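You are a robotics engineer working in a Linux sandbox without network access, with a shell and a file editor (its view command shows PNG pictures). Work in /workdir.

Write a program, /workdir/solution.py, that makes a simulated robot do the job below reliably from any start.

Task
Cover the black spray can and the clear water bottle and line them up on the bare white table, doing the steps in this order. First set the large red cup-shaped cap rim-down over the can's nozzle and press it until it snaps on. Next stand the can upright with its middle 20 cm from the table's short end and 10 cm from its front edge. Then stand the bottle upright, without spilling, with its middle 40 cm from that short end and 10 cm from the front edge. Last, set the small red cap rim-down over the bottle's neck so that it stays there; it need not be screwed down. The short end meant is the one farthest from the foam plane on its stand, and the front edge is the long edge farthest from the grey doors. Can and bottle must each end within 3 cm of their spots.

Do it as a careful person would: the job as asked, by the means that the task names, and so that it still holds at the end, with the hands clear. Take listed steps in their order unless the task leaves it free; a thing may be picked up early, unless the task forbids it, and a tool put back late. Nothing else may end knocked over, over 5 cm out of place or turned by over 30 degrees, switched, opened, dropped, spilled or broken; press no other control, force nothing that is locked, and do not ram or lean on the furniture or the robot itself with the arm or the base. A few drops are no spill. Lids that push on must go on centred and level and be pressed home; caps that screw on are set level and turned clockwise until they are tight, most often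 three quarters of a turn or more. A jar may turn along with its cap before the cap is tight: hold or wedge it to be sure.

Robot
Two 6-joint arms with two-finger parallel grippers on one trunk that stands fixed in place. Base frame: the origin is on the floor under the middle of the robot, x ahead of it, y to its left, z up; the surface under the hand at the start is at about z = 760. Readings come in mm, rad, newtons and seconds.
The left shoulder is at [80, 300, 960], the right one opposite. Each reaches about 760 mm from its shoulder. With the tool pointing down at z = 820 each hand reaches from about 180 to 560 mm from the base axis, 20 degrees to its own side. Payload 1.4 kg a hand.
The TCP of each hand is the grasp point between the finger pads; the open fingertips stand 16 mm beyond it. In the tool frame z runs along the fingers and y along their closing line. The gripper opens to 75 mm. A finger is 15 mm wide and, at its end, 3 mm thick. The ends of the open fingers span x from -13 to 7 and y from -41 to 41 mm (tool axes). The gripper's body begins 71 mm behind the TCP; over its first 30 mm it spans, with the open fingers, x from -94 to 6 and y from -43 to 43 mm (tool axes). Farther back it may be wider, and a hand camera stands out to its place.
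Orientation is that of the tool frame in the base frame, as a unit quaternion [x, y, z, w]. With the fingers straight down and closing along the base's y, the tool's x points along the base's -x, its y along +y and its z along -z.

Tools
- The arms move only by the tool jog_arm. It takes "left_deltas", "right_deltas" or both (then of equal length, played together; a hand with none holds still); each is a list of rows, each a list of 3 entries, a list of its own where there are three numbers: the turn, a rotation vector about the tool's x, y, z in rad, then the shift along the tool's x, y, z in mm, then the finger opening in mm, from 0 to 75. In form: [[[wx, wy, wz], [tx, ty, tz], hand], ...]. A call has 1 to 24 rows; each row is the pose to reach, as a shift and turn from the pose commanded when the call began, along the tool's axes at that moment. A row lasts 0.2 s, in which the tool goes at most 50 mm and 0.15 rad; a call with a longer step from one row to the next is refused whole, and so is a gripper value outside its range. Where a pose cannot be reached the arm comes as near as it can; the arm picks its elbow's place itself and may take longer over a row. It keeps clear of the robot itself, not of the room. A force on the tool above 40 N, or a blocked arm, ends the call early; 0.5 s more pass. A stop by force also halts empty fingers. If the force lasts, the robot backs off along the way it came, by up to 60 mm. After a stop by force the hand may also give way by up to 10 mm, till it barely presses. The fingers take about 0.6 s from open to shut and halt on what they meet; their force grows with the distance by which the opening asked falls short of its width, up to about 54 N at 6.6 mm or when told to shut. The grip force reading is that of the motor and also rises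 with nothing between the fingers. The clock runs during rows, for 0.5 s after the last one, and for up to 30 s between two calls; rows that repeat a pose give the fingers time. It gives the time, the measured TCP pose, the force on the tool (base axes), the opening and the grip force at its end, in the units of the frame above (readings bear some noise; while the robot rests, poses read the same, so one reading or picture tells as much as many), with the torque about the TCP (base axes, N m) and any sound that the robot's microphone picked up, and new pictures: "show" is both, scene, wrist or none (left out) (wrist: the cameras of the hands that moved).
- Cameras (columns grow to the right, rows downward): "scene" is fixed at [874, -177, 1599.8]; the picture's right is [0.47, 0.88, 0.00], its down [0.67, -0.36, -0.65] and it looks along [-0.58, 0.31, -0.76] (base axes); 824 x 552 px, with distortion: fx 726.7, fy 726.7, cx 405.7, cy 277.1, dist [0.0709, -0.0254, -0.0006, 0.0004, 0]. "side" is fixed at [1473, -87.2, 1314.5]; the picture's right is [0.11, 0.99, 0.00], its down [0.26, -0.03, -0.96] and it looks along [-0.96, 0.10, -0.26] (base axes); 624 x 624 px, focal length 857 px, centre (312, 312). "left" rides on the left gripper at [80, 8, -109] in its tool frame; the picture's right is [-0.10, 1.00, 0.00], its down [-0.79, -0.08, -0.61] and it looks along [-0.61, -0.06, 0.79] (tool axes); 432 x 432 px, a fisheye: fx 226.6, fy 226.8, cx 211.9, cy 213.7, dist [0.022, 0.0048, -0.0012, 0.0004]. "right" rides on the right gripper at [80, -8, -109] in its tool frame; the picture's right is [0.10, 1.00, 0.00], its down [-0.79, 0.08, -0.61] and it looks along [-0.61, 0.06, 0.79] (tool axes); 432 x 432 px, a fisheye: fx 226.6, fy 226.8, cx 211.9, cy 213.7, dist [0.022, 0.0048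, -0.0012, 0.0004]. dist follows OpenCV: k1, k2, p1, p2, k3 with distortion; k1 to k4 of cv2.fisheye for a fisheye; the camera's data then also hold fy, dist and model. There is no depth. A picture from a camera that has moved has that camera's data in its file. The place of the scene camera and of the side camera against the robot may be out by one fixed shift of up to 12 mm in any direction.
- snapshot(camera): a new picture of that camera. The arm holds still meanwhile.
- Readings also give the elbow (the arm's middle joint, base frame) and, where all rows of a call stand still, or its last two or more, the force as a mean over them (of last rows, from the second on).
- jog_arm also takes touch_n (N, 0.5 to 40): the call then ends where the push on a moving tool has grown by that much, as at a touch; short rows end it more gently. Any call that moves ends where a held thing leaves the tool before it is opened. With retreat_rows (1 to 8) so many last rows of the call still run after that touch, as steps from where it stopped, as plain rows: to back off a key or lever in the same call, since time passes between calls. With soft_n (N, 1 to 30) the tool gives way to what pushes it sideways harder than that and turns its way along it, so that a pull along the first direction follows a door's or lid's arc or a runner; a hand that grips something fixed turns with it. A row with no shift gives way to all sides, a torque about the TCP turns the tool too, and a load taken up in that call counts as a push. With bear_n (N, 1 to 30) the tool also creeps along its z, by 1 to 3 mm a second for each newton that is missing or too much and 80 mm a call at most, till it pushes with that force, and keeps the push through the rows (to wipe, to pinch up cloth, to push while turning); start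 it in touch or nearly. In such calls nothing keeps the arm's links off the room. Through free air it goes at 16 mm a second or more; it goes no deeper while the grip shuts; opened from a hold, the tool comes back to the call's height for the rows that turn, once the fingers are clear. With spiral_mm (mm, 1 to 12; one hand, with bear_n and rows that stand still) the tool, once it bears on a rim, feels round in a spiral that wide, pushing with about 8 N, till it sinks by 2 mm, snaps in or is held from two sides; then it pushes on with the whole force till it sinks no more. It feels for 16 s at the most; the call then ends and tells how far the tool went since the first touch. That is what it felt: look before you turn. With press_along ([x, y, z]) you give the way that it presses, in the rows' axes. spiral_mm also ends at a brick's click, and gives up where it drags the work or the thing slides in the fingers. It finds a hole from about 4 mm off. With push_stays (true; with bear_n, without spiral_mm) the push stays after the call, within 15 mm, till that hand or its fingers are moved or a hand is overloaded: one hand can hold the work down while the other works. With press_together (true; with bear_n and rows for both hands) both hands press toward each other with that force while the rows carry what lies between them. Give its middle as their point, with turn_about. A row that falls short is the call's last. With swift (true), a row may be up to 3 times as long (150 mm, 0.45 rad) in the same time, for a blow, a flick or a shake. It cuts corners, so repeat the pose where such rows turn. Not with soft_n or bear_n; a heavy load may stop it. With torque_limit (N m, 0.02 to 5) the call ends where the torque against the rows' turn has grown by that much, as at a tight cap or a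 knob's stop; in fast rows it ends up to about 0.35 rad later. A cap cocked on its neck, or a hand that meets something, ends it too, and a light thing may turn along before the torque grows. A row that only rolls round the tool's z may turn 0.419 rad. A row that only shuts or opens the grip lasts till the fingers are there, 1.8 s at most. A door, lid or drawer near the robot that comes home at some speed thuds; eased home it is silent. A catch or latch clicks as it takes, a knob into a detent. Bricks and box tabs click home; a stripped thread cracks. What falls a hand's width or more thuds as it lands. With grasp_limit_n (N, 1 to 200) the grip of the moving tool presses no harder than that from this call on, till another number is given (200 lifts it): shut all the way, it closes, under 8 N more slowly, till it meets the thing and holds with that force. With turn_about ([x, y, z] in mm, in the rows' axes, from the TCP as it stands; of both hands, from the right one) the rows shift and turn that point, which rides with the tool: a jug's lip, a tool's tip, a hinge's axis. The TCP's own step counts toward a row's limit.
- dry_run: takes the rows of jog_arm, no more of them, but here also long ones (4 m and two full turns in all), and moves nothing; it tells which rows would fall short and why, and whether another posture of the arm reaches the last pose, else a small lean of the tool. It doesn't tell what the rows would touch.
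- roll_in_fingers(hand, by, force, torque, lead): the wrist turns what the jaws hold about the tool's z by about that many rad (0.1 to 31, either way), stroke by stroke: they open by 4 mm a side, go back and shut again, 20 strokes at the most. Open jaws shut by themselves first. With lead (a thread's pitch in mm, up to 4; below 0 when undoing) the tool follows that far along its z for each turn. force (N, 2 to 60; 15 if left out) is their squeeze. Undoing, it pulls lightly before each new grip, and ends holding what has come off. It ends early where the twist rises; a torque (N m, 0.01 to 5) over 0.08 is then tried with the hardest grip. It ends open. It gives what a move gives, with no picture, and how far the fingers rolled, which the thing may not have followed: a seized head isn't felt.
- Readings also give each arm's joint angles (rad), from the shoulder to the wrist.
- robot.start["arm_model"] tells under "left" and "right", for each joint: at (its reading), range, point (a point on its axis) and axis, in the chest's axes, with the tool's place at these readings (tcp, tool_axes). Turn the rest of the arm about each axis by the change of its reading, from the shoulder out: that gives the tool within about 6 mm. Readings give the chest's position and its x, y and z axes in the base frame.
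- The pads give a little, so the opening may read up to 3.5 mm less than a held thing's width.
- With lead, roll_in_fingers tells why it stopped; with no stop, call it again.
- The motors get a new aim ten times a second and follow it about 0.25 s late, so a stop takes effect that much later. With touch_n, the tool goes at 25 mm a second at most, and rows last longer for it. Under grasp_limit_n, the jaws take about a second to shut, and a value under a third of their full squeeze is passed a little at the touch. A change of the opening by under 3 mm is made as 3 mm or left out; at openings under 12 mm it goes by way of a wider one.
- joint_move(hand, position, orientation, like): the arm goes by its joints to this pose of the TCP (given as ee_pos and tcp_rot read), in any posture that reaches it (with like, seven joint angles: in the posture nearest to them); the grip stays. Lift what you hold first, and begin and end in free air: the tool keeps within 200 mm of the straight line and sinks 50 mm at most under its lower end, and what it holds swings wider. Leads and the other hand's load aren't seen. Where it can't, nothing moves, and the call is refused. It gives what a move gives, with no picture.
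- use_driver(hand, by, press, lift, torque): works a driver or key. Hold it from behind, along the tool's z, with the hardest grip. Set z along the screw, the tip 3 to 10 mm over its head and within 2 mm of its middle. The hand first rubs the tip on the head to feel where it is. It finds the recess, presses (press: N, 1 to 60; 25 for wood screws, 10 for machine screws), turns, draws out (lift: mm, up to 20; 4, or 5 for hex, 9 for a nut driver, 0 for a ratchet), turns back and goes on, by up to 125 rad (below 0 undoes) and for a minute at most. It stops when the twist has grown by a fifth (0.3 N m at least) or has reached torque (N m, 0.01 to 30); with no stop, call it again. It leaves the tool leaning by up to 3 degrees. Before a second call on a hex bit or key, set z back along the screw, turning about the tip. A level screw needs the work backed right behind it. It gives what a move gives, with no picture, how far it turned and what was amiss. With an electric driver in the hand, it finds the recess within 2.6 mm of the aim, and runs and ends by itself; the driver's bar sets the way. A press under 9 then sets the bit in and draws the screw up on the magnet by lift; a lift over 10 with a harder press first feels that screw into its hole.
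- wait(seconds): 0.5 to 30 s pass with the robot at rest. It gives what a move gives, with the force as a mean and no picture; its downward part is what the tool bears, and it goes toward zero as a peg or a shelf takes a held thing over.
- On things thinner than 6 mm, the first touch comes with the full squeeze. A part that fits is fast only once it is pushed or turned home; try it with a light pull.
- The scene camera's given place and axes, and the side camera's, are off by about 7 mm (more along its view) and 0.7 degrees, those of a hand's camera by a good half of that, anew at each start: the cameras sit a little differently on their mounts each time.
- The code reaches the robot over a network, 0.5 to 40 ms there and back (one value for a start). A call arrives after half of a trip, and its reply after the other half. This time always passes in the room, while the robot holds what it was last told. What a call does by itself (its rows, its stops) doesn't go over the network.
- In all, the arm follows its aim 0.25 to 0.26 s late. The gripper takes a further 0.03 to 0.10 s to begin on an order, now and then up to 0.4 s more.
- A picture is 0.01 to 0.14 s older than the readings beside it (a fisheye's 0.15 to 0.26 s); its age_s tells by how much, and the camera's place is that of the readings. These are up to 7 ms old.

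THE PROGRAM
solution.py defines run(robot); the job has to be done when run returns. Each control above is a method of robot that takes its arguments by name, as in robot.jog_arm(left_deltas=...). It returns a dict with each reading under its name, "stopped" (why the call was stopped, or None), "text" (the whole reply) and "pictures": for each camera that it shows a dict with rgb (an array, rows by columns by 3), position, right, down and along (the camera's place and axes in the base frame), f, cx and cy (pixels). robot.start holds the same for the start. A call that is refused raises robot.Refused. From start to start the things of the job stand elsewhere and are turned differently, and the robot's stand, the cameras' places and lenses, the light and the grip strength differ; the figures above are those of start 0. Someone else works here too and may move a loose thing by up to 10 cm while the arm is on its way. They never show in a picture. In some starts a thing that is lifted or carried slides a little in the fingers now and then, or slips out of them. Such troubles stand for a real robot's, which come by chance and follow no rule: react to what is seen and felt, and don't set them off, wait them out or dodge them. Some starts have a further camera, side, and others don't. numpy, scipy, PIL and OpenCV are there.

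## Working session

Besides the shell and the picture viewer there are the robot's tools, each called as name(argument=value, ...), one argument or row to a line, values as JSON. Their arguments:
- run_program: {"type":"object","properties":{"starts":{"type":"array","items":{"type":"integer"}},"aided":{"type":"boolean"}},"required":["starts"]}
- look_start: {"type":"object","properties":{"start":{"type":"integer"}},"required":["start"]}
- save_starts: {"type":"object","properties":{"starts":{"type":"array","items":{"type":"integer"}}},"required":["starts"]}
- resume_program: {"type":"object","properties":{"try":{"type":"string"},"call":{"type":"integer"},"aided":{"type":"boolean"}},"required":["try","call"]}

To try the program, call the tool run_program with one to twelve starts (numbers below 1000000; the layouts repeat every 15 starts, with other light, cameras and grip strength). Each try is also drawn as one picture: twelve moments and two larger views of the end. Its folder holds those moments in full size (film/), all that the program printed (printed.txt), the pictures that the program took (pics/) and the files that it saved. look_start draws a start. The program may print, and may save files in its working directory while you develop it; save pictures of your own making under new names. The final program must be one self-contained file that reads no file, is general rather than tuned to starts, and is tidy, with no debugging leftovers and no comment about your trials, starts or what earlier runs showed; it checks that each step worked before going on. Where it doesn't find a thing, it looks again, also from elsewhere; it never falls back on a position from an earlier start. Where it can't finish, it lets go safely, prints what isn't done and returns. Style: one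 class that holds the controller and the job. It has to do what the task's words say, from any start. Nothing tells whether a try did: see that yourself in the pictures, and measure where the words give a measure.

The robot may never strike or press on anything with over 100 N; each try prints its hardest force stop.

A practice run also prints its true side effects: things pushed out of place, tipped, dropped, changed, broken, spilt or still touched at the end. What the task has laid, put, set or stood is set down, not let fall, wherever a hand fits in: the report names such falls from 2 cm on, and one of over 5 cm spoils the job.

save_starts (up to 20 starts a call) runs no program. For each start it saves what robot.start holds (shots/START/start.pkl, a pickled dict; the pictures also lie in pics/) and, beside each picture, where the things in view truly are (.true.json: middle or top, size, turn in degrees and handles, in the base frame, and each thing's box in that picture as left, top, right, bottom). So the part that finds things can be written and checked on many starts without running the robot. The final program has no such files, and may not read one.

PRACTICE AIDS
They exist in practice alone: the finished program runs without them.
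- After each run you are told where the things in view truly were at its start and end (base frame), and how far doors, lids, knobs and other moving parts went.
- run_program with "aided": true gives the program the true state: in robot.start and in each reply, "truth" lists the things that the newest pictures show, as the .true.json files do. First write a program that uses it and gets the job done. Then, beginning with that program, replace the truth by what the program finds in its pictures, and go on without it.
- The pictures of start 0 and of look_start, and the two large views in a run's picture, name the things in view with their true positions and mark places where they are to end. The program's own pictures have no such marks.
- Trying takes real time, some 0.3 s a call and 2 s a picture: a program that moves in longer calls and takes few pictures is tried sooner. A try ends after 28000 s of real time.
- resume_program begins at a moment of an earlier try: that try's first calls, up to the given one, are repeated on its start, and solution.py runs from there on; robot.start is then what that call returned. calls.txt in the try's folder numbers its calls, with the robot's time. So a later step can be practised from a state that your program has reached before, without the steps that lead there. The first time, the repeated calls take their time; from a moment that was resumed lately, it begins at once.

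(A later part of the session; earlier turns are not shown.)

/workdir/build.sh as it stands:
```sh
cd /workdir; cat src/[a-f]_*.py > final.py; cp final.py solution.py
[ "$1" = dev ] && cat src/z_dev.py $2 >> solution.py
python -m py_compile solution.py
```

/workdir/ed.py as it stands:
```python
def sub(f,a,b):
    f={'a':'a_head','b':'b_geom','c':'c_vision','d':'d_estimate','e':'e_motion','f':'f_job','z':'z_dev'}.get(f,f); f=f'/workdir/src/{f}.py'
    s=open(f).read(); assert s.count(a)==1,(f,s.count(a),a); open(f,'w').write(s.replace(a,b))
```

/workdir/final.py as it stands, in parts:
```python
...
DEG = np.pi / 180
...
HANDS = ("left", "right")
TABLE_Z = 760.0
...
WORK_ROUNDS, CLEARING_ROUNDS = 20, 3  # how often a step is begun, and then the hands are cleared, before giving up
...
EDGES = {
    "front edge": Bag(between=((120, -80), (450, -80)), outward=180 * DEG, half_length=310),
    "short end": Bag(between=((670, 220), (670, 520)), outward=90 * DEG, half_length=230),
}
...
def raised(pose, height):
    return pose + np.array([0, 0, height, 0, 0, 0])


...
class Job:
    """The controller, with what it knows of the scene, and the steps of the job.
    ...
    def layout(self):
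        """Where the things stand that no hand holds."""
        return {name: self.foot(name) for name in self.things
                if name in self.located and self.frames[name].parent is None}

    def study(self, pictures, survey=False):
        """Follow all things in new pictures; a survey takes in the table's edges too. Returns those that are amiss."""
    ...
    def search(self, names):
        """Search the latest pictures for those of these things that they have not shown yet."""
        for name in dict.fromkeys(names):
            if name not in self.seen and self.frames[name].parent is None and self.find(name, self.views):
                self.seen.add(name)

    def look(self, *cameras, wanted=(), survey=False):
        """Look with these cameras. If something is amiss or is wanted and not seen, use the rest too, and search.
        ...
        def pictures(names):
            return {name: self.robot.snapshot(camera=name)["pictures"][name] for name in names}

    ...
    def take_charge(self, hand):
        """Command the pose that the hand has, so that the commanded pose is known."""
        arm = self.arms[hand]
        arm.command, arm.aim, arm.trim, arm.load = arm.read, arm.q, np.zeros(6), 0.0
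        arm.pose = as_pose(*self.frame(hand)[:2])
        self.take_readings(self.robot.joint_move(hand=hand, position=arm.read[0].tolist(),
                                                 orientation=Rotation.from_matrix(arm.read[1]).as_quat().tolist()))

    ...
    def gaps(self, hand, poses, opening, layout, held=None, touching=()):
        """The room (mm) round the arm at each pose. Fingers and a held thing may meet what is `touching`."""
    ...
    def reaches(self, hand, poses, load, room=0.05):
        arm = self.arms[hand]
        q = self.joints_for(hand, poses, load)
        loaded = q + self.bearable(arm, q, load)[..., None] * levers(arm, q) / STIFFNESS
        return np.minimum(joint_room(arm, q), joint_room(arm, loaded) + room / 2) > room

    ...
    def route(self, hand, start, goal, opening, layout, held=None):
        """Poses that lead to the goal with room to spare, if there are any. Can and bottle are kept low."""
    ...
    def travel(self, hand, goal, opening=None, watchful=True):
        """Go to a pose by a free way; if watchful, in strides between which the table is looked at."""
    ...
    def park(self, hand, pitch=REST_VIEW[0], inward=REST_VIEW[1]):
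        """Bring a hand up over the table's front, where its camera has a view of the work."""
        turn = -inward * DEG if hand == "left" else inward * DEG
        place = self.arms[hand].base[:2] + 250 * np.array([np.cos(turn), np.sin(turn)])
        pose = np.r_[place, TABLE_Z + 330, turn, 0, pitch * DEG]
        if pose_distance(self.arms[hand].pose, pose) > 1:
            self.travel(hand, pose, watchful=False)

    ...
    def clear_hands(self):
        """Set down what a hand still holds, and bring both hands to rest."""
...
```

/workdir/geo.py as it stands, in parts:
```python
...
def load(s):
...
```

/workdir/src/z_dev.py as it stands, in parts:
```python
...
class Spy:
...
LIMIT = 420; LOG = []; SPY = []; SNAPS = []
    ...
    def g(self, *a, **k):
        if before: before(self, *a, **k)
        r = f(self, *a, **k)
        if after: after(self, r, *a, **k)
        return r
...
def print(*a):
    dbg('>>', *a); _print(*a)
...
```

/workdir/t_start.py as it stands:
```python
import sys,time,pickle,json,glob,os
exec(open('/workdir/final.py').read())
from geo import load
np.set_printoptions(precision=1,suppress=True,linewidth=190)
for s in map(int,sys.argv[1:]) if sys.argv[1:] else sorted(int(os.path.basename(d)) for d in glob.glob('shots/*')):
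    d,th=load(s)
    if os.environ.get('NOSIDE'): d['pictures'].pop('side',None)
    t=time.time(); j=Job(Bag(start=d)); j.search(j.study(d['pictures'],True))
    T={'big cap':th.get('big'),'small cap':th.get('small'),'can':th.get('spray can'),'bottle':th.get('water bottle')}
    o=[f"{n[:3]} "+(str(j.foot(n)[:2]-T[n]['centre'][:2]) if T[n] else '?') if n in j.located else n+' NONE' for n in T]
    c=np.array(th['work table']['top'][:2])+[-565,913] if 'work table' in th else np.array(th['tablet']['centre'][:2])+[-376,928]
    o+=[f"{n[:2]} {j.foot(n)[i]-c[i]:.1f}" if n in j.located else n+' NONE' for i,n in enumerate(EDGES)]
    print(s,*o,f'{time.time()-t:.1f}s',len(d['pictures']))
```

```bash
cd /workdir && cp final.py keep_022.py; cat rand1.txt; for d in runs/02[012]_*; do echo "$(basename $d) snap $(grep -c 'STOP snap' $d/log.txt) lastpress $(grep -E 'press -[0-9]+\.' $d/log.txt | grep -v -- '-1.50' | tail -1 | sed 's/.*press//') | tries $(grep -c 'lowered -5' $d/log.txt) $(grep 'lowered -5' $d/log.txt | sed 's/.*lowered -5//' | tr '\n' ';') rel $(grep 'RELEASE small' $d/log.txt | tail -1 | sed 's/.* \([0-9.]*\)\] felt.*/\1/') stops $(grep -c 'STOP None' $d/log.txt)"; done
```

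```text
ok 200 of 200 picks [24  0  0  3 76 89  8]
248 [360. 400.] big[507. 250.] sma[ 467. -140.] can[605.  29.] bot[719.  13.] | g0 91; can/l [430  95] 3.4; big/l ON 1.6; can/l [459 200] 1.1; bot/l [460   0] 7.0; sma/r ON 0.7 15s
296 [260. 350.] big[460.  68.] sma[ 420. -322.] can[577. -50.] bot[483. -84.] | g0 85; can/l [465 270] 8.0; big/l ON 1.7; can/l [359 151] 1.0; bot/r [360 -50] 2.4; sma/r ON 0.5 20s
427 [360. 350.] big[672. 200.] sma[ 632. -190.] can[654. -26.] bot[581. -90.] | g0 106; can/l [430 270] 8.6; big/l ON 4.3; can/l [459 151] 1.0; bot/r [460 -50] 3.0; sma/r ON 0.8 11s
438 [260. 300.] big[460.  84.] sma[ 420. -306.] can[659.  60.] bot[400.  12.] | g0 84; can/l [555 220] 3.6; big/l [418 221] 7.4; big/l ON 2.5; can/l [359 101] 1.4; bot/r [ 360 -100] 2.5; sma/r ON 0.5 33s
020_start120 snap 0 lastpress  | tries 0  rel  stops 0
020_start121 snap 1 lastpress  -11.00 off [0.1 0.  1. ] | tries 1  0.95 -6.09; rel  stops 0
020_start122 snap 1 lastpress  -14.00 off [-1.7  0.2  0.9] | tries 1  0.80 -6.24; rel 989.6 stops 0
020_start123 snap 1 lastpress  -11.00 off [-0.8  0.2  1. ] | tries 1  0.48 -5.06; rel 987.4 stops 0
020_start124 snap 1 lastpress  -11.00 off [-1.1 -0.3 -0.2] | tries 1  0.76 -5.13; rel 987.4 stops 0
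020_start125 snap 1 lastpress  -14.00 off [-0.   0.4 -0. ] | tries 1  1.04 -7.49; rel  stops 1
020_start126 snap 1 lastpress  -14.00 off [-0.5  0.4  0.5] | tries 1  0.31 -4.89; rel 987.5 stops 0
020_start127 snap 1 lastpress  -11.00 off [0.  0.6 0.9] | tries 1  0.72 -5.34; rel 987.4 stops 0
020_start128 snap 1 lastpress  -14.00 off [-0.7 -0.   0.2] | tries 1  0.40 -5.85; rel  stops 0
020_start129 snap 1 lastpress  -14.00 off [-0.6 -0.4 -0.6] | tries 1  1.42 -7.98; rel 987.4 stops 0
020_start130 snap 1 lastpress  -11.00 off [0.6 0.6 0.4] | tries 1  0.63 -4.91; rel 992.1 stops 0
020_start131 snap 1 lastpress  -14.00 off [-1.1  0.1 -1. ] | tries 1  0.75 -8.13; rel 989.7 stops 0
021_start111117 snap 1 lastpress  -14.00 off [-1.2  0.4  0.5] | tries 1  0.56 -4.62; rel 990.4 stops 0
021_start120 snap 1 lastpress  -11.00 off [-0.6 -0.1  1.7] | tries 1  2.08 -8.42; rel 988.2 stops 2
021_start121 snap 1 lastpress  -11.00 off [-0.1 -0.5  1.2] | tries 1  0.87 -5.36; rel 987.5 stops 0
021_start128 snap 1 lastpress  -14.00 off [-0.7  0.1  0.5] | tries 1  0.20 -5.08; rel 989.5 stops 1
021_start222222 snap 1 lastpress  -14.00 off [-0.8  0.7  0.2] | tries 1  0.31 -5.46; rel 991.1 stops 0
021_start333337 snap 1 lastpress  -14.00 off [-0.7  0.2  1. ] | tries 2  1.28 -1.34; 0.73 -6.85; rel 990.3 stops 1
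021_start444440 snap 1 lastpress  -11.00 off [-0.7 -0.4  1.5] | tries 1  0.35 -5.15; rel 989.4 stops 3
021_start555559 snap 1 lastpress  -14.00 off [-1.9 -0.2  0.6] | tries 1  0.80 -8.66; rel  stops 0
021_start666668 snap 1 lastpress  -14.00 off [ 0.1 -0.2  0.5] | tries 1  0.48 -5.75; rel 993.9 stops 0
021_start777776 snap 1 lastpress  -11.00 off [-0.5  0.2 -1.3] | tries 1  0.50 -5.09; rel 989.2 stops 0
021_start888883 snap 1 lastpress  -11.00 off [-0.2  0.4  0.7] | tries 1  1.69 -6.32; rel 989.3 stops 0
021_start999994 snap 1 lastpress  -11.00 off [-1.3  0.1  0.8] | tries 1  0.56 -5.31; rel 987.6 stops 0
022_start800100 snap 1 lastpress  -11.00 off [-0.5  0.4  1.2] | tries 1  0.98 -4.96; rel 992.4 stops 0
022_start800101 snap 1 lastpress  -14.00 off [0.6 0.4 0.8] | tries 1  1.34 -7.67; rel 987.7 stops 0
022_start800102 snap 1 lastpress  -11.00 off [-0.4 -0.   1. ] | tries 3  1.59 -0.89; 1.66 -1.00; 0.72 -5.23; rel 991.2 stops 0
022_start800103 snap 1 lastpress  -11.00 off [-1.   0.8  2.2] | tries 1  1.83 -5.14; rel  stops 0
022_start800104 snap 1 lastpress  -11.00 off [-0.5 -0.2  0.8] | tries 1  1.00 -5.29; rel 987.2 stops 0
022_start800105 snap 1 lastpress  -11.00 off [ 0.3 -0.   1.9] | tries 2  1.78 -1.50; 1.56 -6.51; rel 990.5 stops 0
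022_start800106 snap 1 lastpress  -14.00 off [-0.9  0.1 -0.3] | tries 1  0.26 -6.10; rel 989.2 stops 0
022_start800107 snap 1 lastpress  -14.00 off [-0.8 -0.1  0.3] | tries 1  0.57 -6.98; rel 987.5 stops 0
022_start800108 snap 1 lastpress  -14.00 off [-0.9  0.5  1. ] | tries 1  0.07 -5.05; rel 990.2 stops 0
022_start800109 snap 1 lastpress  -17.00 off [-1.4 -0.6 -1.1] | tries 1  0.93 -7.56; rel 989.8 stops 0
022_start800110 snap 1 lastpress  -11.00 off [0.3 0.9 1.1] | tries 1  0.33 -4.68; rel 990.4 stops 0
022_start800111 snap 1 lastpress  -14.00 off [-0.8 -0.2 -0.3] | tries 1  0.48 -4.55; rel 991.4 stops 0
```

```bash
cd /workdir && for d in 020_start125 021_start128 021_start444440; do echo == $d; grep -B3 -A2 'STOP None.*blocked' runs/$d/log.txt | cut -c1-140; done; grep -h "RELEASE small" runs/020_start121/log.txt runs/022_start800103/log.txt
```

```text
== 020_start125
226   221 picked w 27.80 miss [0.8 0.6 0.1]
227   224   settle [ 694.    4. 1009.   26.    0.   70.] miss 6.47 load 5.82
229   224   look ri+sc sma can bot<z10.0 t0.8>
230   228 HEARD/STOP None stopped in row 12 (right hand): the arm was blocked; the commanded pose is now the measured one
231   228   settle [ 583.    3. 1008.   27.    0.   70.] miss 13.13 load 0.00
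233   228   look ri+sc sma can? bot<z0.8 t1.6>
== 021_start128
231   224   look ri sma? can? bot
239   233   settle [684. -62. 995.  21.   0.  65.] miss 2.05 load 0.00
240   234 picked w 28.10 miss [ 1.1 -0.4  2.3]
241   238 HEARD/STOP None stopped in row 13 (right hand): the arm was blocked; the commanded pose is now the measured one
242   239   settle [ 685.  -63. 1011.   21.    0.   65.] miss 16.49 load 0.00
244   239   look ri+sc sma? can? bot<z1.6 t2.3>
== 021_start444440
249   240   look ri sma? can? bot
257   249   settle [693.   3. 995.  26.   0.  70.] miss 3.77 load 0.00
258   250 picked w 28.10 miss [-1.6 -1.4 -3.3]
259   254 HEARD/STOP None stopped in row 14 (right hand): the arm was blocked; the commanded pose is now the measured one
260   255   settle [ 691.    2. 1006.   26.   -0.   69.] miss 17.51 load 0.00
262   255   look ri+sc sma? can bot<z1.4 t2.3>
263   258 HEARD/STOP None stopped in row 11 (right hand): the arm was blocked; the commanded pose is now the measured one
264   259   settle [ 582.    1. 1003.   27.   -0.   68.] miss 13.77 load 0.00
266   259   look ri+sc sma can bot<z0.1 t0.3>
320   310 RELEASE small cap [ 426.1 -225.5  758.9] felt 0.06
411   387 RELEASE small cap [406.5 -53.8 987. ] felt 0.38
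308   294 RELEASE small cap [254.5 -97.3 987. ] felt 0.32
```

View /workdir/runs/022_start800103/film.png

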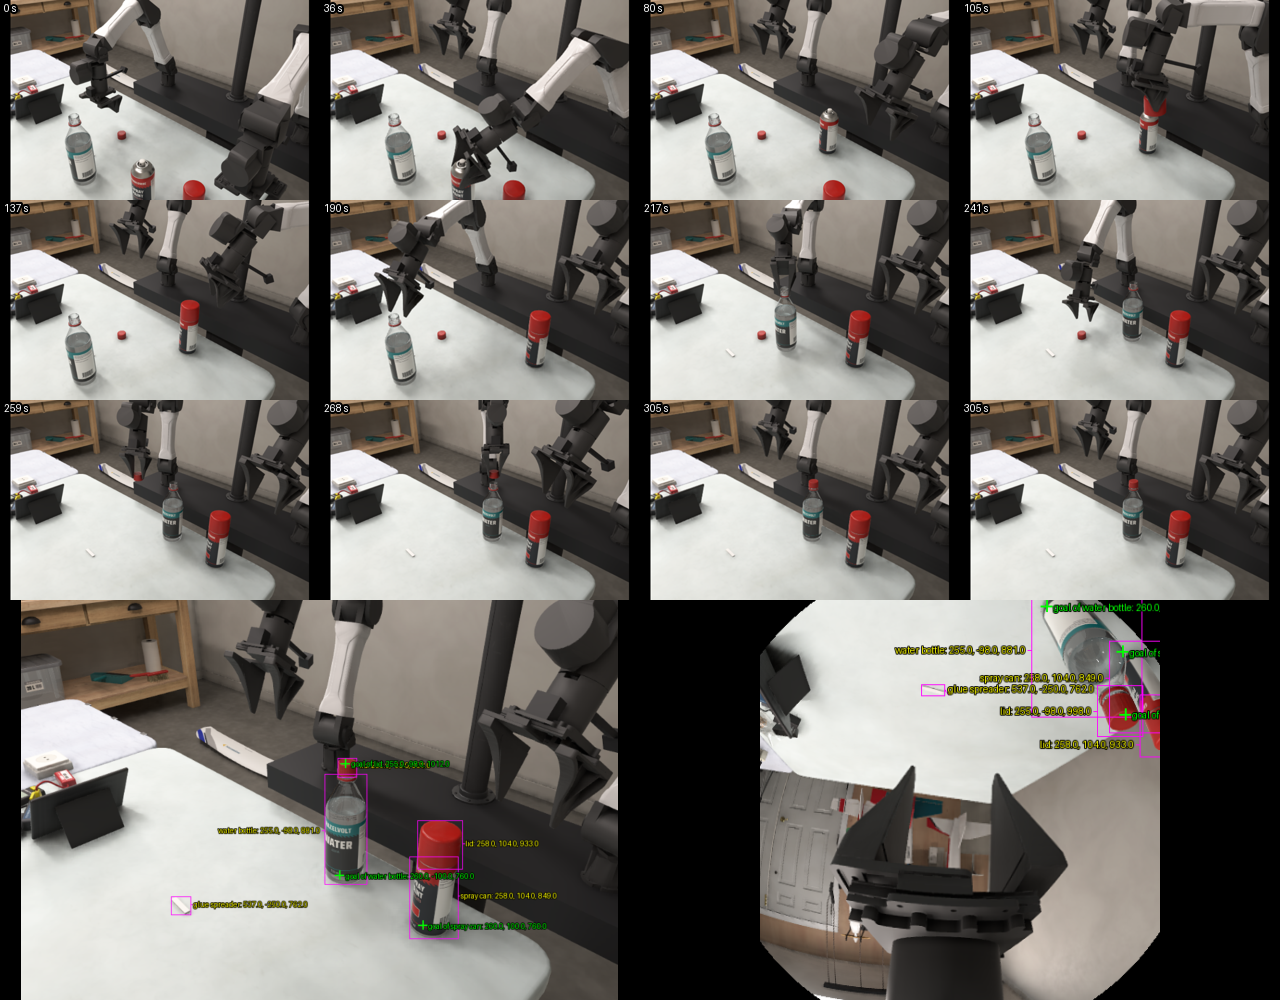

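```bash
cd /workdir && cat > /tmp/e10.py <<'EOF'
from ed import sub
sub('d', "product(range(120, 900, 7), range(-480, 480, 7), [TABLE_Z])", "product(*SEARCH_GRID, [TABLE_Z])")
sub('a', '''WORK_ROUNDS, CLEARING_ROUNDS''', '''SEARCH_GRID = range(120, 900, 7), range(-557, 500, 7)  # the x and y at which things are looked for
WORK_ROUNDS, CLEARING_ROUNDS''')
EOF
python /tmp/e10.py; sh build.sh; cmp final.py solution.py && awk 'length>120' solution.py; python t_start.py | cut -c1-120; grep -nE "open\(|import |print\(|truth|pickle" solution.py; sed -n 1,45p solution.py
```

```text
0 big [-1.   0.1] sma [-1.4 -0.4] can [-1.3 -0. ] bot [-1.  -0.3] fr -1.6 sh -0.0 2.5s 4
1 big [ 0.8 -1.2] sma [ 0.3 -1.4] can [ 0.5 -1.2] bot [ 0.3 -1.1] fr 0.6 sh -1.5 2.4s 4
2 big [-0.9 -1.2] sma [-0.5 -1.2] can [-1.  -0.2] bot [-0.6 -0.9] fr 0.6 sh -1.7 2.5s 4
3 big [0.2 0.2] sma [-1.7  0. ] can [-0.2 -0.3] bot [-1.  -0.7] fr -2.6 sh -1.5 2.2s 4
4 big [ 0.3 -0.5] sma [ 0.3 -0.8] can [ 0.1 -0.5] bot [ 0.2 -0.7] fr -0.4 sh -0.5 2.5s 4
5 big [-2.6 -2.1] sma [-2.8 -2.9] can [-2.6 -2.1] bot [-2.7 -2.7] fr -2.8 sh -1.6 2.3s 4
6 big [-0.  -0.2] sma [-0.2 -0. ] can [-0.1  0.1] bot [-0.3 -0.2] fr -0.1 sh 0.1 2.3s 4
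7 big [ 1.3 -0. ] sma [ 0.6 -0.1] can [0.9 0.3] bot [0.6 0.5] fr 1.1 sh 1.2 2.2s 4
8 big [-3.   0.1] sma [-1.  -0.7] can [-2.7  1.2] bot [-1.6  0.9] fr -1.5 sh 1.2 2.5s 4
9 big [-3.7  2. ] sma [-1.6  1.1] can [-2.8  1.9] bot [-1.9  2. ] fr -3.3 sh -0.9 2.6s 4
10 big [0.7 0.2] sma [-0.4  0.2] can [0.2 0.4] bot [0.2 0.4] fr -0.4 sh -1.0 2.4s 4
11 big [-1.3 -0.6] sma [-1.  -1.1] can [-1.6 -0.5] bot [-1.4 -0.5] fr -1.1 sh -1.1 2.3s 4
12 big [-0.5 -0.4] sma [-0.4 -1.4] can [-1.  -0.3] bot [ 0.1 -1.9] fr -1.3 sh -0.7 2.5s 4
13 big [-0.1 -1.5] sma [-0.8 -1.8] can [-1.  -1.7] bot [-0.5 -1.7] fr -0.7 sh -0.6 2.4s 4
14 big [-0.3 -0.4] sma [-0.7 -2.1] can [-0.4 -1.1] bot [-0.6 -1.8] fr 0.4 sh -1.1 2.5s 4
15 big [-0.3  0. ] sma [-0.1 -0.7] can [-0.3 -0.5] bot [-0.  -0.5] fr -0.5 sh -0.2 2.4s 4
16 big [ 0.5 -0.8] sma [ 0.7 -1.3] can [ 0.1 -1.3] bot [ 0.3 -0.9] fr 0.4 sh -0.4 2.2s 4
17 big [-0.1 -0.7] sma [-1.5 -0.7] can [-0.4 -0.2] bot [-1.2 -0.5] fr 0.2 sh -1.3 2.5s 4
18 big [-0.5  0.4] sma [-1.3 -0.1] can [-0.5  0.1] bot [-0.6 -0.2] fr -3.7 sh -0.7 2.3s 4
19 big [-0.  -0.9] sma [ 1.4 -1.8] can [ 0.6 -1.3] bot [ 1.2 -1.4] fr -0.4 sh -1.0 2.3s 4
9:from itertools import product
10:from types import SimpleNamespace as Bag
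12:import cv2
13:import numpy as np
14:from scipy.sparse.csgraph import dijkstra
15:from scipy.spatial import ConvexHull
16:from scipy.spatial.transform import Rotation
1457:                    print("Not found:", ", ".join(unseen))
1464:                print("Starting this step again:", trouble)
1465:        print("Not done: " + "; ".join(steps) if steps else "Done.")
"""Cap the spray can and the water bottle and line them up on the table.

The outlines of the things, of the table's edges and of the fingers are fitted in
the pictures. One Kalman filter turns these fits into the places of the things and
into the errors of the cameras and of the arms. The arms are soft, so every load
that they carry or press with is fed forward as an offset of the commanded pose.
Units are mm, rad and N, in the robot's base frame.
"""
from itertools import product
from types import SimpleNamespace as Bag

import cv2
import numpy as np
from scipy.sparse.csgraph import dijkstra
from scipy.spatial import ConvexHull
from scipy.spatial.transform import Rotation

DEG = np.pi / 180
UP = np.array([0.0, 0.0, 1.0])
TOOL_DOWN = np.diag([-1.0, 1.0, -1.0])
HANDS = ("left", "right")
TABLE_Z = 760.0

# The job: (from the front edge, from the short end), and where the caps' rims come to sit.
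SPOTS = {"can": (100, 200), "bottle": (100, 400)}
BIG_CAP_SEAT = 147.0
SMALL_CAP_SEAT = 228.0
CAN_TOP = 179.0
BOTTLE_TOP = 243.0
PRESS = 17.0  # the force that the arm must be able to put on the big cap
LIFT = 14.0  # how high things are carried
APPROACH = 70.0  # the length of the straight way into a grip
STRIDE = 110.0  # how far a hand goes towards the things between two looks at them
REST_VIEW = (35, 12)  # the pitch and the inward turn (degrees) of a hand at rest
OTHER_VIEWS = ((45, 45), (30, -10), (60, 25))
WORK_AREA = (150.0, -860.0)  # in y, from the short end: the wall lies beyond the one, other things beyond the other
SEARCH_GRID = range(120, 900, 7), range(-557, 500, 7)  # the x and y at which things are looked for
WORK_ROUNDS, CLEARING_ROUNDS = 20, 3  # how often a step is begun, and then the hands are cleared, before giving up

# The arms.
STIFFNESS = np.array([80.0, 80.0, 80.0, 10.0, 10.0, 10.0])  # N m / rad
FRICTION_LAG = np.array([3.0, 7.0, 5.0, 5.0, 4.0, 4.0]) / 1000  # rad
MAX_OFFSET = 97.0  # the most by which a command may lead the tool
STEADY_OFFSET = 57.0  # with a longer lead, an arm that stands still may be stopped as blocked
BEAM_FRONT, BEAM_TOP, MAST_RADIUS = 175.0, 865.0, 35.0  # the trunk
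```

save_starts(
  starts=[610001,610002,610003,610004,610005,610006,610007,610008,610009,610010,610011,610012,610013,610014,610015,610016,610017,610018,610019,610020],
)

```text
shots/610001: start.pkl, pics/000_scene.true.json, pics/000_right.true.json, pics/000_left.true.json, pics/000_side.true.json
shots/610002: start.pkl, pics/000_scene.true.json, pics/000_right.true.json, pics/000_left.true.json, pics/000_side.true.json
shots/610003: start.pkl, pics/000_scene.true.json, pics/000_right.true.json, pics/000_left.true.json, pics/000_side.true.json
shots/610004: start.pkl, pics/000_scene.true.json, pics/000_right.true.json, pics/000_left.true.json, pics/000_side.true.json
shots/610005: start.pkl, pics/000_scene.true.json, pics/000_right.true.json, pics/000_left.true.json, pics/000_side.true.json
shots/610006: start.pkl, pics/000_scene.true.json, pics/000_right.true.json, pics/000_left.true.json, pics/000_side.true.json
shots/610007: start.pkl, pics/000_scene.true.json, pics/000_right.true.json, pics/000_left.true.json, pics/000_side.true.json
shots/610008: start.pkl, pics/000_scene.true.json, pics/000_right.true.json, pics/000_left.true.json, pics/000_side.true.json
shots/610009: start.pkl, pics/000_scene.true.json, pics/000_right.true.json, pics/000_left.true.json, pics/000_side.true.json
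shots/610010: start.pkl, pics/000_scene.true.json, pics/000_right.true.json, pics/000_left.true.json, pics/000_side.true.json
shots/610011: start.pkl, pics/000_scene.true.json, pics/000_right.true.json, pics/000_left.true.json, pics/000_side.true.json
shots/610012: start.pkl, pics/000_scene.true.json, pics/000_right.true.json, pics/000_left.true.json, pics/000_side.true.json
shots/610013: start.pkl, pics/000_scene.true.json, pics/000_right.true.json, pics/000_left.true.json, pics/000_side.true.json
shots/610014: start.pkl, pics/000_scene.true.json, pics/000_right.true.json, pics/000_left.true.json, pics/000_side.true.json
shots/610015: start.pkl, pics/000_scene.true.json, pics/000_right.true.json, pics/000_left.true.json, pics/000_side.true.json
shots/610016: start.pkl, pics/000_scene.true.json, pics/000_right.true.json, pics/000_left.true.json, pics/000_side.true.json
shots/610017: start.pkl, pics/000_scene.true.json, pics/000_right.true.json, pics/000_left.true.json, pics/000_side.true.json
shots/610018: start.pkl, pics/000_scene.true.json, pics/000_right.true.json, pics/000_left.true.json, pics/000_side.true.json
shots/610019: start.pkl, pics/000_scene.true.json, pics/000_right.true.json, pics/000_left.true.json, pics/000_side.true.json
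shots/610020: start.pkl, pics/000_scene.true.json, pics/000_right.true.json, pics/000_left.true.json, pics/000_side.true.json
```

save_starts(
  starts=[71021,71022,71023,71024,71025,71026,71027,71028,71029,71030,71031,71032,71033,71034,71035,71036,71037,71038,71039,71040],
)

```text
shots/71021: start.pkl, pics/000_scene.true.json, pics/000_right.true.json, pics/000_left.true.json, pics/000_side.true.json
shots/71022: start.pkl, pics/000_scene.true.json, pics/000_right.true.json, pics/000_left.true.json, pics/000_side.true.json
shots/71023: start.pkl, pics/000_scene.true.json, pics/000_right.true.json, pics/000_left.true.json, pics/000_side.true.json
shots/71024: start.pkl, pics/000_scene.true.json, pics/000_right.true.json, pics/000_left.true.json, pics/000_side.true.json
shots/71025: start.pkl, pics/000_scene.true.json, pics/000_right.true.json, pics/000_left.true.json, pics/000_side.true.json
shots/71026: start.pkl, pics/000_scene.true.json, pics/000_right.true.json, pics/000_left.true.json, pics/000_side.true.json
shots/71027: start.pkl, pics/000_scene.true.json, pics/000_right.true.json, pics/000_left.true.json, pics/000_side.true.json
shots/71028: start.pkl, pics/000_scene.true.json, pics/000_right.true.json, pics/000_left.true.json, pics/000_side.true.json
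shots/71029: start.pkl, pics/000_scene.true.json, pics/000_right.true.json, pics/000_left.true.json, pics/000_side.true.json
shots/71030: start.pkl, pics/000_scene.true.json, pics/000_right.true.json, pics/000_left.true.json, pics/000_side.true.json
shots/71031: start.pkl, pics/000_scene.true.json, pics/000_right.true.json, pics/000_left.true.json, pics/000_side.true.json
shots/71032: start.pkl, pics/000_scene.true.json, pics/000_right.true.json, pics/000_left.true.json, pics/000_side.true.json
shots/71033: start.pkl, pics/000_scene.true.json, pics/000_right.true.json, pics/000_left.true.json, pics/000_side.true.json
shots/71034: start.pkl, pics/000_scene.true.json, pics/000_right.true.json, pics/000_left.true.json, pics/000_side.true.json
shots/71035: start.pkl, pics/000_scene.true.json, pics/000_right.true.json, pics/000_left.true.json, pics/000_side.true.json
shots/71036: start.pkl, pics/000_scene.true.json, pics/000_right.true.json, pics/000_left.true.json, pics/000_side.true.json
shots/71037: start.pkl, pics/000_scene.true.json, pics/000_right.true.json, pics/000_left.true.json, pics/000_side.true.json
shots/71038: start.pkl, pics/000_scene.true.json, pics/000_right.true.json, pics/000_left.true.json, pics/000_side.true.json
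shots/71039: start.pkl, pics/000_scene.true.json, pics/000_right.true.json, pics/000_left.true.json, pics/000_side.true.json
shots/71040: start.pkl, pics/000_scene.true.json, pics/000_right.true.json, pics/000_left.true.json, pics/000_side.true.json
```

```bash
cd /workdir && export OMP_NUM_THREADS=1 OPENBLAS_NUM_THREADS=1; S="$(seq 610001 610020) $(seq 71021 71040)"; python t_start.py $S > a1.txt & NOSIDE=1 python t_start.py $S > a2.txt; wait; python - <<'EOF'
import re
for f in ('a1.txt','a2.txt'):
    L=open('/workdir/'+f).read().splitlines(); print(f,len(L))
    for l in L:
        v=[abs(float(x)) for x in re.findall(r'-?\d+\.\d*',l.rsplit(' ',2)[0])]
        if 'NONE' in l or max(v)>5.5: print(' ',int(l.split()[0])%15,l)
EOF
```

```text
a1.txt 40
a2.txt 40
  11 610001 big [-1.8  0.2] sma [-1.8 -1.4] can [-2.5 -0.1] bot [-9.1  3.9] fr -2.1 sh -4.9 1.8s 3
  4 610009 big [3.8 1.9] sma [ 3.1 -0.9] can NONE bot [ 3.7 -0.6] fr 1.2 sh 1.9 1.6s 3
  5 610010 big [-3.3 -1.7] sma [-3.  -0.2] can [-3.9 -1.8] bot [-3.5 -1.2] fr -2.2 short end NONE 1.4s 3
  4 71029 big [ 3.5 -2.3] sma [ 3.4 -1.7] can [ 3.2 -1.6] bottle NONE fr 2.2 sh -2.2 1.5s 3
  11 71036 big [-1.4 -2.5] sma [-2.1  0.7] can NONE bot [-2.6  1.3] fr -1.9 sh 0.2 1.8s 3
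  12 71037 big [ 0.3 -0.9] sma [-1.6 -2.1] can [-1.  -0.3] bot [ 0.4 -7. ] fr -2.5 sh -2.4 2.0s 3
```

```bash
cd /workdir && cat > /tmp/d.py <<'EOF'
import sys; sys.path.insert(0,'/workdir')
exec(open('/workdir/final.py').read())
from geo import load
np.set_printoptions(precision=0,suppress=True,linewidth=190)
for s in range(15):
    d,th=load(s); j=Job(Bag(start=d)); j.search(j.study(d['pictures'],True)); o=[]
    for h in HANDS:
        p=j.arms[h].pose; g=[]
        j.travel=lambda h,pose,watchful: g.append(pose); j.park(h)
        line=np.linspace(p,g[0],20); up=np.linspace(p,raised(p,100),10); l2=np.linspace(up[-1],g[0],10)
        o.append(f"{p[:3]} g0 {j.gaps(h,p,75,j.layout()):.0f} direct {j.gaps(h,line,75,j.layout()).min():.0f} via {min(j.gaps(h,up,75,j.layout()).min(),j.gaps(h,l2,75,j.layout()).min()):.0f} reach {j.reaches(h,up,0.0).all()}")
    print(s,*o)
EOF
python /tmp/d.py
```

```text
0 [397. 299. 885.] g0 62 direct 62 via 62 reach True [ 396. -299.  884.] g0 94 direct 73 via 74 reach True
1 [399. 302. 886.] g0 107 direct 73 via 74 reach True [ 398. -301.  884.] g0 54 direct 54 via 54 reach True
2 [397. 301. 886.] g0 53 direct 53 via 53 reach True [ 397. -303.  884.] g0 103 direct 73 via 74 reach True
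3 [398. 299. 886.] g0 82 direct 73 via 74 reach True [ 396. -302.  885.] g0 86 direct 73 via 74 reach True
4 [399. 300. 886.] g0 108 direct 73 via 74 reach True [ 394. -298.  885.] g0 107 direct 73 via 73 reach False
5 [397. 298. 886.] g0 108 direct 73 via 74 reach True [ 398. -298.  884.] g0 95 direct 73 via 74 reach True
6 [399. 301. 885.] g0 81 direct 73 via 74 reach True [ 394. -301.  884.] g0 87 direct 73 via 73 reach True
7 [398. 300. 884.] g0 83 direct 73 via 74 reach True [ 398. -301.  884.] g0 85 direct 73 via 74 reach True
8 [397. 301. 886.] g0 83 direct 73 via 74 reach True [ 397. -303.  884.] g0 106 direct 73 via 74 reach True
9 [398. 301. 886.] g0 81 direct 73 via 74 reach True [ 399. -300.  885.] g0 44 direct 44 via 44 reach True
10 [398. 300. 886.] g0 82 direct 73 via 74 reach True [ 397. -302.  885.] g0 107 direct 73 via 74 reach True
11 [498. 298. 885.] g0 46 direct 29 via 46 reach False [ 397. -301.  884.] g0 106 direct 73 via 74 reach True
12 [398. 299. 886.] g0 29 direct 23 via 29 reach True [ 397. -298.  884.] g0 106 direct 73 via 74 reach True
13 [398. 298. 885.] g0 107 direct 73 via 74 reach True [ 398. -302.  884.] g0 90 direct 73 via 74 reach True
14 [397. 299. 887.] g0 82 direct 73 via 74 reach True [ 306. -298.  884.] g0 26 direct 26 via 26 reach True
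```

```bash
cd /workdir && cat > /tmp/e11.py <<'EOF'
from ed import sub
sub('f', '''    def run(self):
        """Look at the table and work on the first step that is open, until none is."""
        self.search(self.study(self.robot.start["pictures"], survey=True))
        for hand in HANDS:
            self.take_charge(hand)
        steps, edges = ["the whole job"], list(EDGES)
        for round_number in range(WORK_ROUNDS + CLEARING_ROUNDS):
            try:
                self.clear_hands()
''', '''    def first_look(self):
        """Study the first pictures. If they hide a thing, lift the hands and look again before moving them aside."""
        self.search(self.study(self.robot.start["pictures"], survey=True))
        for hand in HANDS:
            self.take_charge(hand)
        hidden = [name for name in self.things if name not in self.located]
        if hidden:
            for hand, arm in self.arms.items():
                self.travel(hand, arm.pose + [0, 0, 140, 0, 0, 25 * DEG], watchful=False)
            self.look(wanted=hidden)

    def run(self):
        """Look at the table and work on the first step that is open, until none is."""
        steps, edges = ["the whole job"], list(EDGES)
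        for round_number in range(WORK_ROUNDS + CLEARING_ROUNDS):
            try:
                if round_number == 0:
                    self.first_look()
                self.clear_hands()
''')
EOF
python /tmp/e11.py; sh build.sh; cat > /tmp/d.py <<'EOF'
import sys; sys.path.insert(0,'/workdir')
exec(open('/workdir/final.py').read())
from geo import load
np.set_printoptions(precision=0,suppress=True,linewidth=190)
for s in (0,4,11,12,14):
    d,th=load(s); j=Job(Bag(start=d)); j.search(j.study(d['pictures'],True)); o=[]
    for h in HANDS:
        p=j.arms[h].pose; g=[]
        j.travel=lambda h,pose,watchful: g.append(pose); j.park(h)
        up=np.linspace(p,p+[0,0,140,0,0,25*DEG],10); l2=np.linspace(up[-1],g[0],10)
        o.append(f"{p[:3]} g0 {j.gaps(h,p,75,j.layout()):.0f} via {min(j.gaps(h,up,75,j.layout()).min(),j.gaps(h,l2,75,j.layout()).min()):.0f} reach {j.reaches(h,up,0.0).all()} {len(j.route(h,p,up[-1],75,{}))}")
    print(s,*o)
EOF
python /tmp/d.py; cat > exp_ns.py <<'EOF'

_run = run
def run(robot):
    global LIMIT; LIMIT = 700
    robot.start['pictures'].pop('side', None)
    _run(robot)
EOF
sh build.sh dev exp_ns.py
```

```text
0 [397. 299. 885.] g0 62 via 62 reach True 1 [ 396. -299.  884.] g0 94 via 74 reach True 1
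4 [399. 300. 886.] g0 108 via 74 reach True 1 [ 394. -298.  885.] g0 107 via 74 reach True 1
11 [498. 298. 885.] g0 46 via 46 reach True 1 [ 397. -301.  884.] g0 106 via 74 reach True 1
12 [398. 299. 886.] g0 29 via 29 reach True 1 [ 397. -298.  884.] g0 106 via 74 reach True 1
14 [397. 299. 887.] g0 82 via 74 reach True 1 [ 306. -298.  884.] g0 26 via 26 reach True 1
```

run_program(
  starts=[71036,610009,71029,610010,610001,71037],
)

```text
start 71036: the program ran to its end; ended at 306 s after 310 calls; force stops 0; side effects: none; picture: runs/025_start71036/film.png
truly, at the start (base frame, mm): spray can middle [373.0, 253.0, 849.0], turned -96.0 degrees; work table top [825.0, -563.0, 760.0], turned -90.0 degrees; water bottle middle [493.0, 75.0, 881.0], turned 165.0 degrees; lid middle [420.0, -80.0, 771.0], turned -90.0 degrees; lid middle [460.0, 310.0, 786.0], turned -90.0 degrees; glue spreader middle [560.0, -90.0, 762.0], turned -94.0 degrees; tablet leg middle [636.0, -539.0, 806.0], turned to -0.1 degrees (shut -45.0, open 0.0); tablet middle [636.0, -578.0, 826.0], turned 0.0 degrees
truly, at the end (base frame, mm): spray can middle [360.0, 152.0, 849.0], turned -99.0 degrees; work table top [825.0, -563.0, 760.0], turned -90.0 degrees; water bottle middle [360.0, -52.0, 881.0], turned 164.0 degrees; lid middle [360.0, -52.0, 998.0], turned -82.0 degrees; lid middle [360.0, 152.0, 933.0], turned -122.0 degrees; glue spreader middle [560.0, -90.0, 762.0], turned -94.0 degrees
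truly, parts that move: tablet leg turns from -45 (shut) to 0 (open) degrees: -0.1 at the start, -0.1 to -0.1 on the way, -0.1 at the end; tablet wake button slides from 0 (shut) to 2 (open) mm: -0 at the start, -0 to -0 on the way, -0 at the end
Done.

start 610009: the program ran to its end; ended at 305 s after 316 calls; force stops 0; side effects: none; picture: runs/025_start610009/film.png
truly, at the start (base frame, mm): spray can middle [650.0, 66.0, 849.0], turned -85.0 degrees; work table top [825.0, -563.0, 760.0], turned -90.0 degrees; water bottle middle [710.0, -66.0, 881.0], turned 129.0 degrees; lid middle [596.0, -190.0, 771.0], turned -90.0 degrees; lid middle [636.0, 200.0, 786.0], turned -90.0 degrees; tablet wake button middle [539.0, -584.0, 830.0], slid to -0.0 (shut 0.0, open 2.0); tablet leg middle [636.0, -539.0, 806.0], turned to -0.1 degrees (shut -45.0, open 0.0); tablet middle [636.0, -578.0, 826.0], turned 0.0 degrees; glue spreader middle [736.0, -200.0, 762.0], turned -94.0 degrees
truly, at the end (base frame, mm): spray can middle [360.0, 150.0, 849.0], turned -105.0 degrees; work table top [825.0, -563.0, 760.0], turned -90.0 degrees; water bottle middle [358.0, -52.0, 881.0], turned 163.0 degrees; lid middle [358.0, -52.0, 998.0], turned -64.0 degrees; lid middle [360.0, 150.0, 933.0], turned -106.0 degrees
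truly, parts that move: tablet wake button slides from 0 (shut) to 2 (open) mm: -0 at the start, -0 to -0 on the way, -0 at the end; tablet leg turns from -45 (shut) to 0 (open) degrees: -0.1 at the start, -0.1 to -0.1 on the way, -0.1 at the end
Done.

start 71029: the program ran to its end; ended at 314 s after 331 calls; force stops 0; side effects: none; picture: runs/025_start71029/film.png
truly, at the start (base frame, mm): spray can middle [650.0, 66.0, 849.0], turned -85.0 degrees; work table top [825.0, -563.0, 760.0], turned -90.0 degrees; water bottle middle [710.0, -66.0, 881.0], turned 129.0 degrees; lid middle [596.0, -190.0, 771.0], turned -90.0 degrees; lid middle [636.0, 200.0, 786.0], turned -90.0 degrees; tablet wake button middle [539.0, -584.0, 830.0], slid to -0.0 (shut 0.0, open 2.0); tablet leg middle [636.0, -539.0, 806.0], turned to -0.1 degrees (shut -45.0, open 0.0); tablet middle [636.0, -578.0, 826.0], turned 0.0 degrees; glue spreader middle [736.0, -200.0, 762.0], turned -94.0 degrees
truly, at the end (base frame, mm): spray can middle [360.0, 151.0, 849.0], turned -105.0 degrees; work table top [825.0, -563.0, 760.0], turned -90.0 degrees; water bottle middle [357.0, -51.0, 881.0], turned 163.0 degrees; lid middle [357.0, -51.0, 998.0], turned -62.0 degrees; lid middle [360.0, 151.0, 933.0], turned -107.0 degrees
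truly, parts that move: tablet wake button slides from 0 (shut) to 2 (open) mm: -0 at the start, -0 to -0 on the way, -0 at the end; tablet leg turns from -45 (shut) to 0 (open) degrees: -0.1 at the start, -0.1 to -0.1 on the way, -0.1 at the end
Done.

start 610010: the program ran to its end; ended at 328 s after 324 calls; force stops 0; side effects: none; picture: runs/025_start610010/film.png
truly, at the start (base frame, mm): spray can middle [670.0, 121.0, 849.0], turned -137.0 degrees; work table top [825.0, -513.0, 760.0], turned -90.0 degrees; water bottle middle [693.0, 5.0, 881.0], turned 93.0 degrees; lid middle [549.0, -140.0, 771.0], turned -90.0 degrees; lid middle [589.0, 250.0, 786.0], turned -90.0 degrees; tablet leg middle [636.0, -489.0, 806.0], turned to -0.1 degrees (shut -45.0, open 0.0); tablet middle [636.0, -528.0, 826.0], turned 0.0 degrees; glue spreader middle [689.0, -150.0, 762.0], turned -94.0 degrees; field charger mode switch middle [669.0, -641.0, 793.0], slid to 11.0 (shut 0.0, open 11.0)
truly, at the end (base frame, mm): spray can middle [360.0, 201.0, 849.0], turned -169.0 degrees; work table top [825.0, -513.0, 760.0], turned -90.0 degrees; water bottle middle [359.0, -3.0, 881.0], turned 101.0 degrees; lid middle [359.0, -3.0, 998.0], turned -63.0 degrees; lid middle [360.0, 201.0, 933.0], turned -102.0 degrees
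truly, parts that move: tablet leg turns from -45 (shut) to 0 (open) degrees: -0.1 at the start, -0.1 to -0.1 on the way, -0.1 at the end; field charger mode switch slides from 0 (shut) to 11 (open) mm: 11 at the start, 11 to 11 on the way, 11 at the end; tablet wake button slides from 0 (shut) to 2 (open) mm: -0 at the start, -0 to -0 on the way, -0 at the end
Done.

start 610001: the program ran to its end; ended at 328 s after 330 calls; force stops 0; side effects: none; picture: runs/025_start610001/film.png
truly, at the start (base frame, mm): spray can middle [373.0, 253.0, 849.0], turned -96.0 degrees; work table top [825.0, -563.0, 760.0], turned -90.0 degrees; water bottle middle [493.0, 75.0, 881.0], turned 165.0 degrees; lid middle [420.0, -80.0, 771.0], turned -90.0 degrees; lid middle [460.0, 310.0, 786.0], turned -90.0 degrees; glue spreader middle [560.0, -90.0, 762.0], turned -94.0 degrees; tablet wake button middle [539.0, -584.0, 830.0], slid to -0.0 (shut 0.0, open 2.0); tablet leg middle [636.0, -539.0, 806.0], turned to -0.1 degrees (shut -45.0, open 0.0); tablet middle [636.0, -578.0, 826.0], turned 0.0 degrees
truly, at the end (base frame, mm): spray can middle [360.0, 152.0, 849.0], turned -100.0 degrees; work table top [825.0, -563.0, 760.0], turned -90.0 degrees; water bottle middle [362.0, -54.0, 881.0], turned 163.0 degrees; lid middle [362.0, -54.0, 998.0], turned -83.0 degrees; lid middle [360.0, 152.0, 933.0], turned -119.0 degrees; glue spreader middle [560.0, -90.0, 762.0], turned -94.0 degrees
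truly, parts that move: tablet wake button slides from 0 (shut) to 2 (open) mm: -0 at the start, -0 to -0 on the way, -0 at the end; tablet leg turns from -45 (shut) to 0 (open) degrees: -0.1 at the start, -0.1 to -0.1 on the way, -0.1 at the end
Done.

start 71037: the program ran to its end; ended at 426 s after 424 calls; force stops 0; side effects: none; picture: runs/025_start71037/film.png
truly, at the start (base frame, mm): spray can middle [365.0, 189.0, 849.0], turned 115.0 degrees; work table top [825.0, -563.0, 760.0], turned -90.0 degrees; water bottle middle [552.0, -12.0, 881.0], turned -68.0 degrees; lid middle [420.0, -137.0, 771.0], turned -90.0 degrees; lid middle [460.0, 253.0, 786.0], turned -90.0 degrees; glue spreader middle [560.0, -147.0, 762.0], turned -94.0 degrees; tablet leg middle [636.0, -539.0, 806.0], turned to -0.1 degrees (shut -45.0, open 0.0); tablet middle [636.0, -578.0, 826.0], turned 0.0 degrees
truly, at the end (base frame, mm): spray can middle [361.0, 152.0, 849.0], turned 141.0 degrees; work table top [825.0, -563.0, 760.0], turned -90.0 degrees; water bottle middle [359.0, -51.0, 881.0], turned -59.0 degrees; lid middle [359.0, -51.0, 998.0], turned -70.0 degrees; lid middle [361.0, 152.0, 933.0], turned -109.0 degrees; glue spreader middle [560.0, -147.0, 762.0], turned -94.0 degrees
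truly, parts that move: tablet leg turns from -45 (shut) to 0 (open) degrees: -0.1 at the start, -0.1 to -0.1 on the way, -0.1 at the end; tablet wake button slides from 0 (shut) to 2 (open) mm: -0 at the start, -0 to -0 on the way, -0 at the end
Starting this step again: the big cap is not to be seen
Starting this step again: the big cap is not to be seen
Starting this step again: the big cap is not to be seen
Done.
```

```bash
cd /workdir; ls; grep -B12 -A6 "not to be seen" runs/025_start71037/log.txt | cut -c1-220 | head -120
```

```text
__pycache__
a1.txt
a2.txt
af.py
af3.py
af4.py
af5.py
armfit.py
armfit2.py
base.py
build.sh
cal.py
carve.py
ed.py
exp.py
exp_cal.py
exp_mv.py
exp_ns.py
final.py
fing.py
fing2.py
geo.py
keep_018.py
keep_022.py
kin.py
lg.sh
pics
plot.py
pv.py
rand1.txt
rp.py
runs
shapefit.py
sheet.py
shots
slips.py
solution.py
src
start0
t1.py
t10.py
t11.pkl
t11.py
t12.py
t13.py
t2.py
t3.py
t4.py
t5.py
t6.py
t7.py
t8.pkl
t8.py
t9.py
t_plan.py
t_rand.py
t_start.py
v
vis.py
  8    10   look sc+le+ri big sma can bot
  8    10 PICK big cap left [459. 253. 797.  -7.   0.  15.] -> [363. 189. 944. -20.   0.  15.] cost 3.57
 11    13   look le+sc big sma can bot
 14    15   look le+sc big sma can bot
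 17    17   look le+sc big sma can bot
 20    18   look le+sc big sma can bot
 21    18   look le big sma? can bot
 25    23   look le big sma? can bot
 29    27   look le big sma? can bot
 32    31 picked w 59.00 miss [ 1.4 -0.5 -0.1]
 35    33   look le+sc big?<z5.5 t1.7> sma can bot
 36    33   look ri big?<z5.5 t1.7> sma can bot
 36    33 >> Starting this step again: the big cap is not to be seen
 41    39 RELEASE big cap [452.7 253.1 762. ] felt -0.72
 44    43   look le big sma? can bot
 49    48   look sc+le+ri big sma can bot
 49    48 PICK big cap left [454. 252. 796.  -7.   0.  15.] -> [363. 189. 944. -20.   0.  15.] cost 4.39
 52    50   look le+sc big sma can bot
 55    52   look le+sc big sma can bot
 58    54   look le+sc big sma can bot
 61    56   look le+sc big sma can bot
 62    56   look le big sma? can bot
 65    59   look le big sma? can bot
 69    63   look le big sma? can bot
 71    66 picked w 58.80 miss [1.5 0.3 0.3]
 74    67   look le+sc big?<z5.3 t1.4> sma can bot
 75    67   look ri big?<z5.3 t1.4> sma can bot
 75    67 >> Starting this step again: the big cap is not to be seen
 80    74 RELEASE big cap [450.  251.9 762.4] felt -0.94
 83    77   look le big sma? can bot
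 88    82   look sc+le+ri big sma can bot
 88    82 PICK big cap left [452. 251. 797.  -7.   0.  15.] -> [363. 189. 944. -20.   0.  15.] cost 5.26
 91    98   look le+sc big sma can bot
 94   100   look le+sc big sma can bot
 97   102   look le+sc big sma can bot
100   104   look le+sc big sma can bot
101   104   look le big sma? can bot
104   107   look le big sma? can bot
109   112   look le big sma? can bot
111   116 picked w 59.00 miss [ 1.1  1.4 -1.4]
114   117   look le+sc big?<z8.5 t1.2> sma can bot
115   117   look ri big?<z8.5 t1.2> sma can bot
115   117 >> Starting this step again: the big cap is not to be seen
117   120 RELEASE big cap [448.1 251.9 759.7] felt -0.28
120   123   look le big sma? can bot
125   128   look sc+le+ri big sma can bot
125   128 PICK can right [364. 188. 891.  58.   0.  60.] -> [329.  45. 890.  67.   0.  60.] cost 3.51
128   149   look ri+sc big sma can bot
131   151   look ri+sc big sma can bot
```

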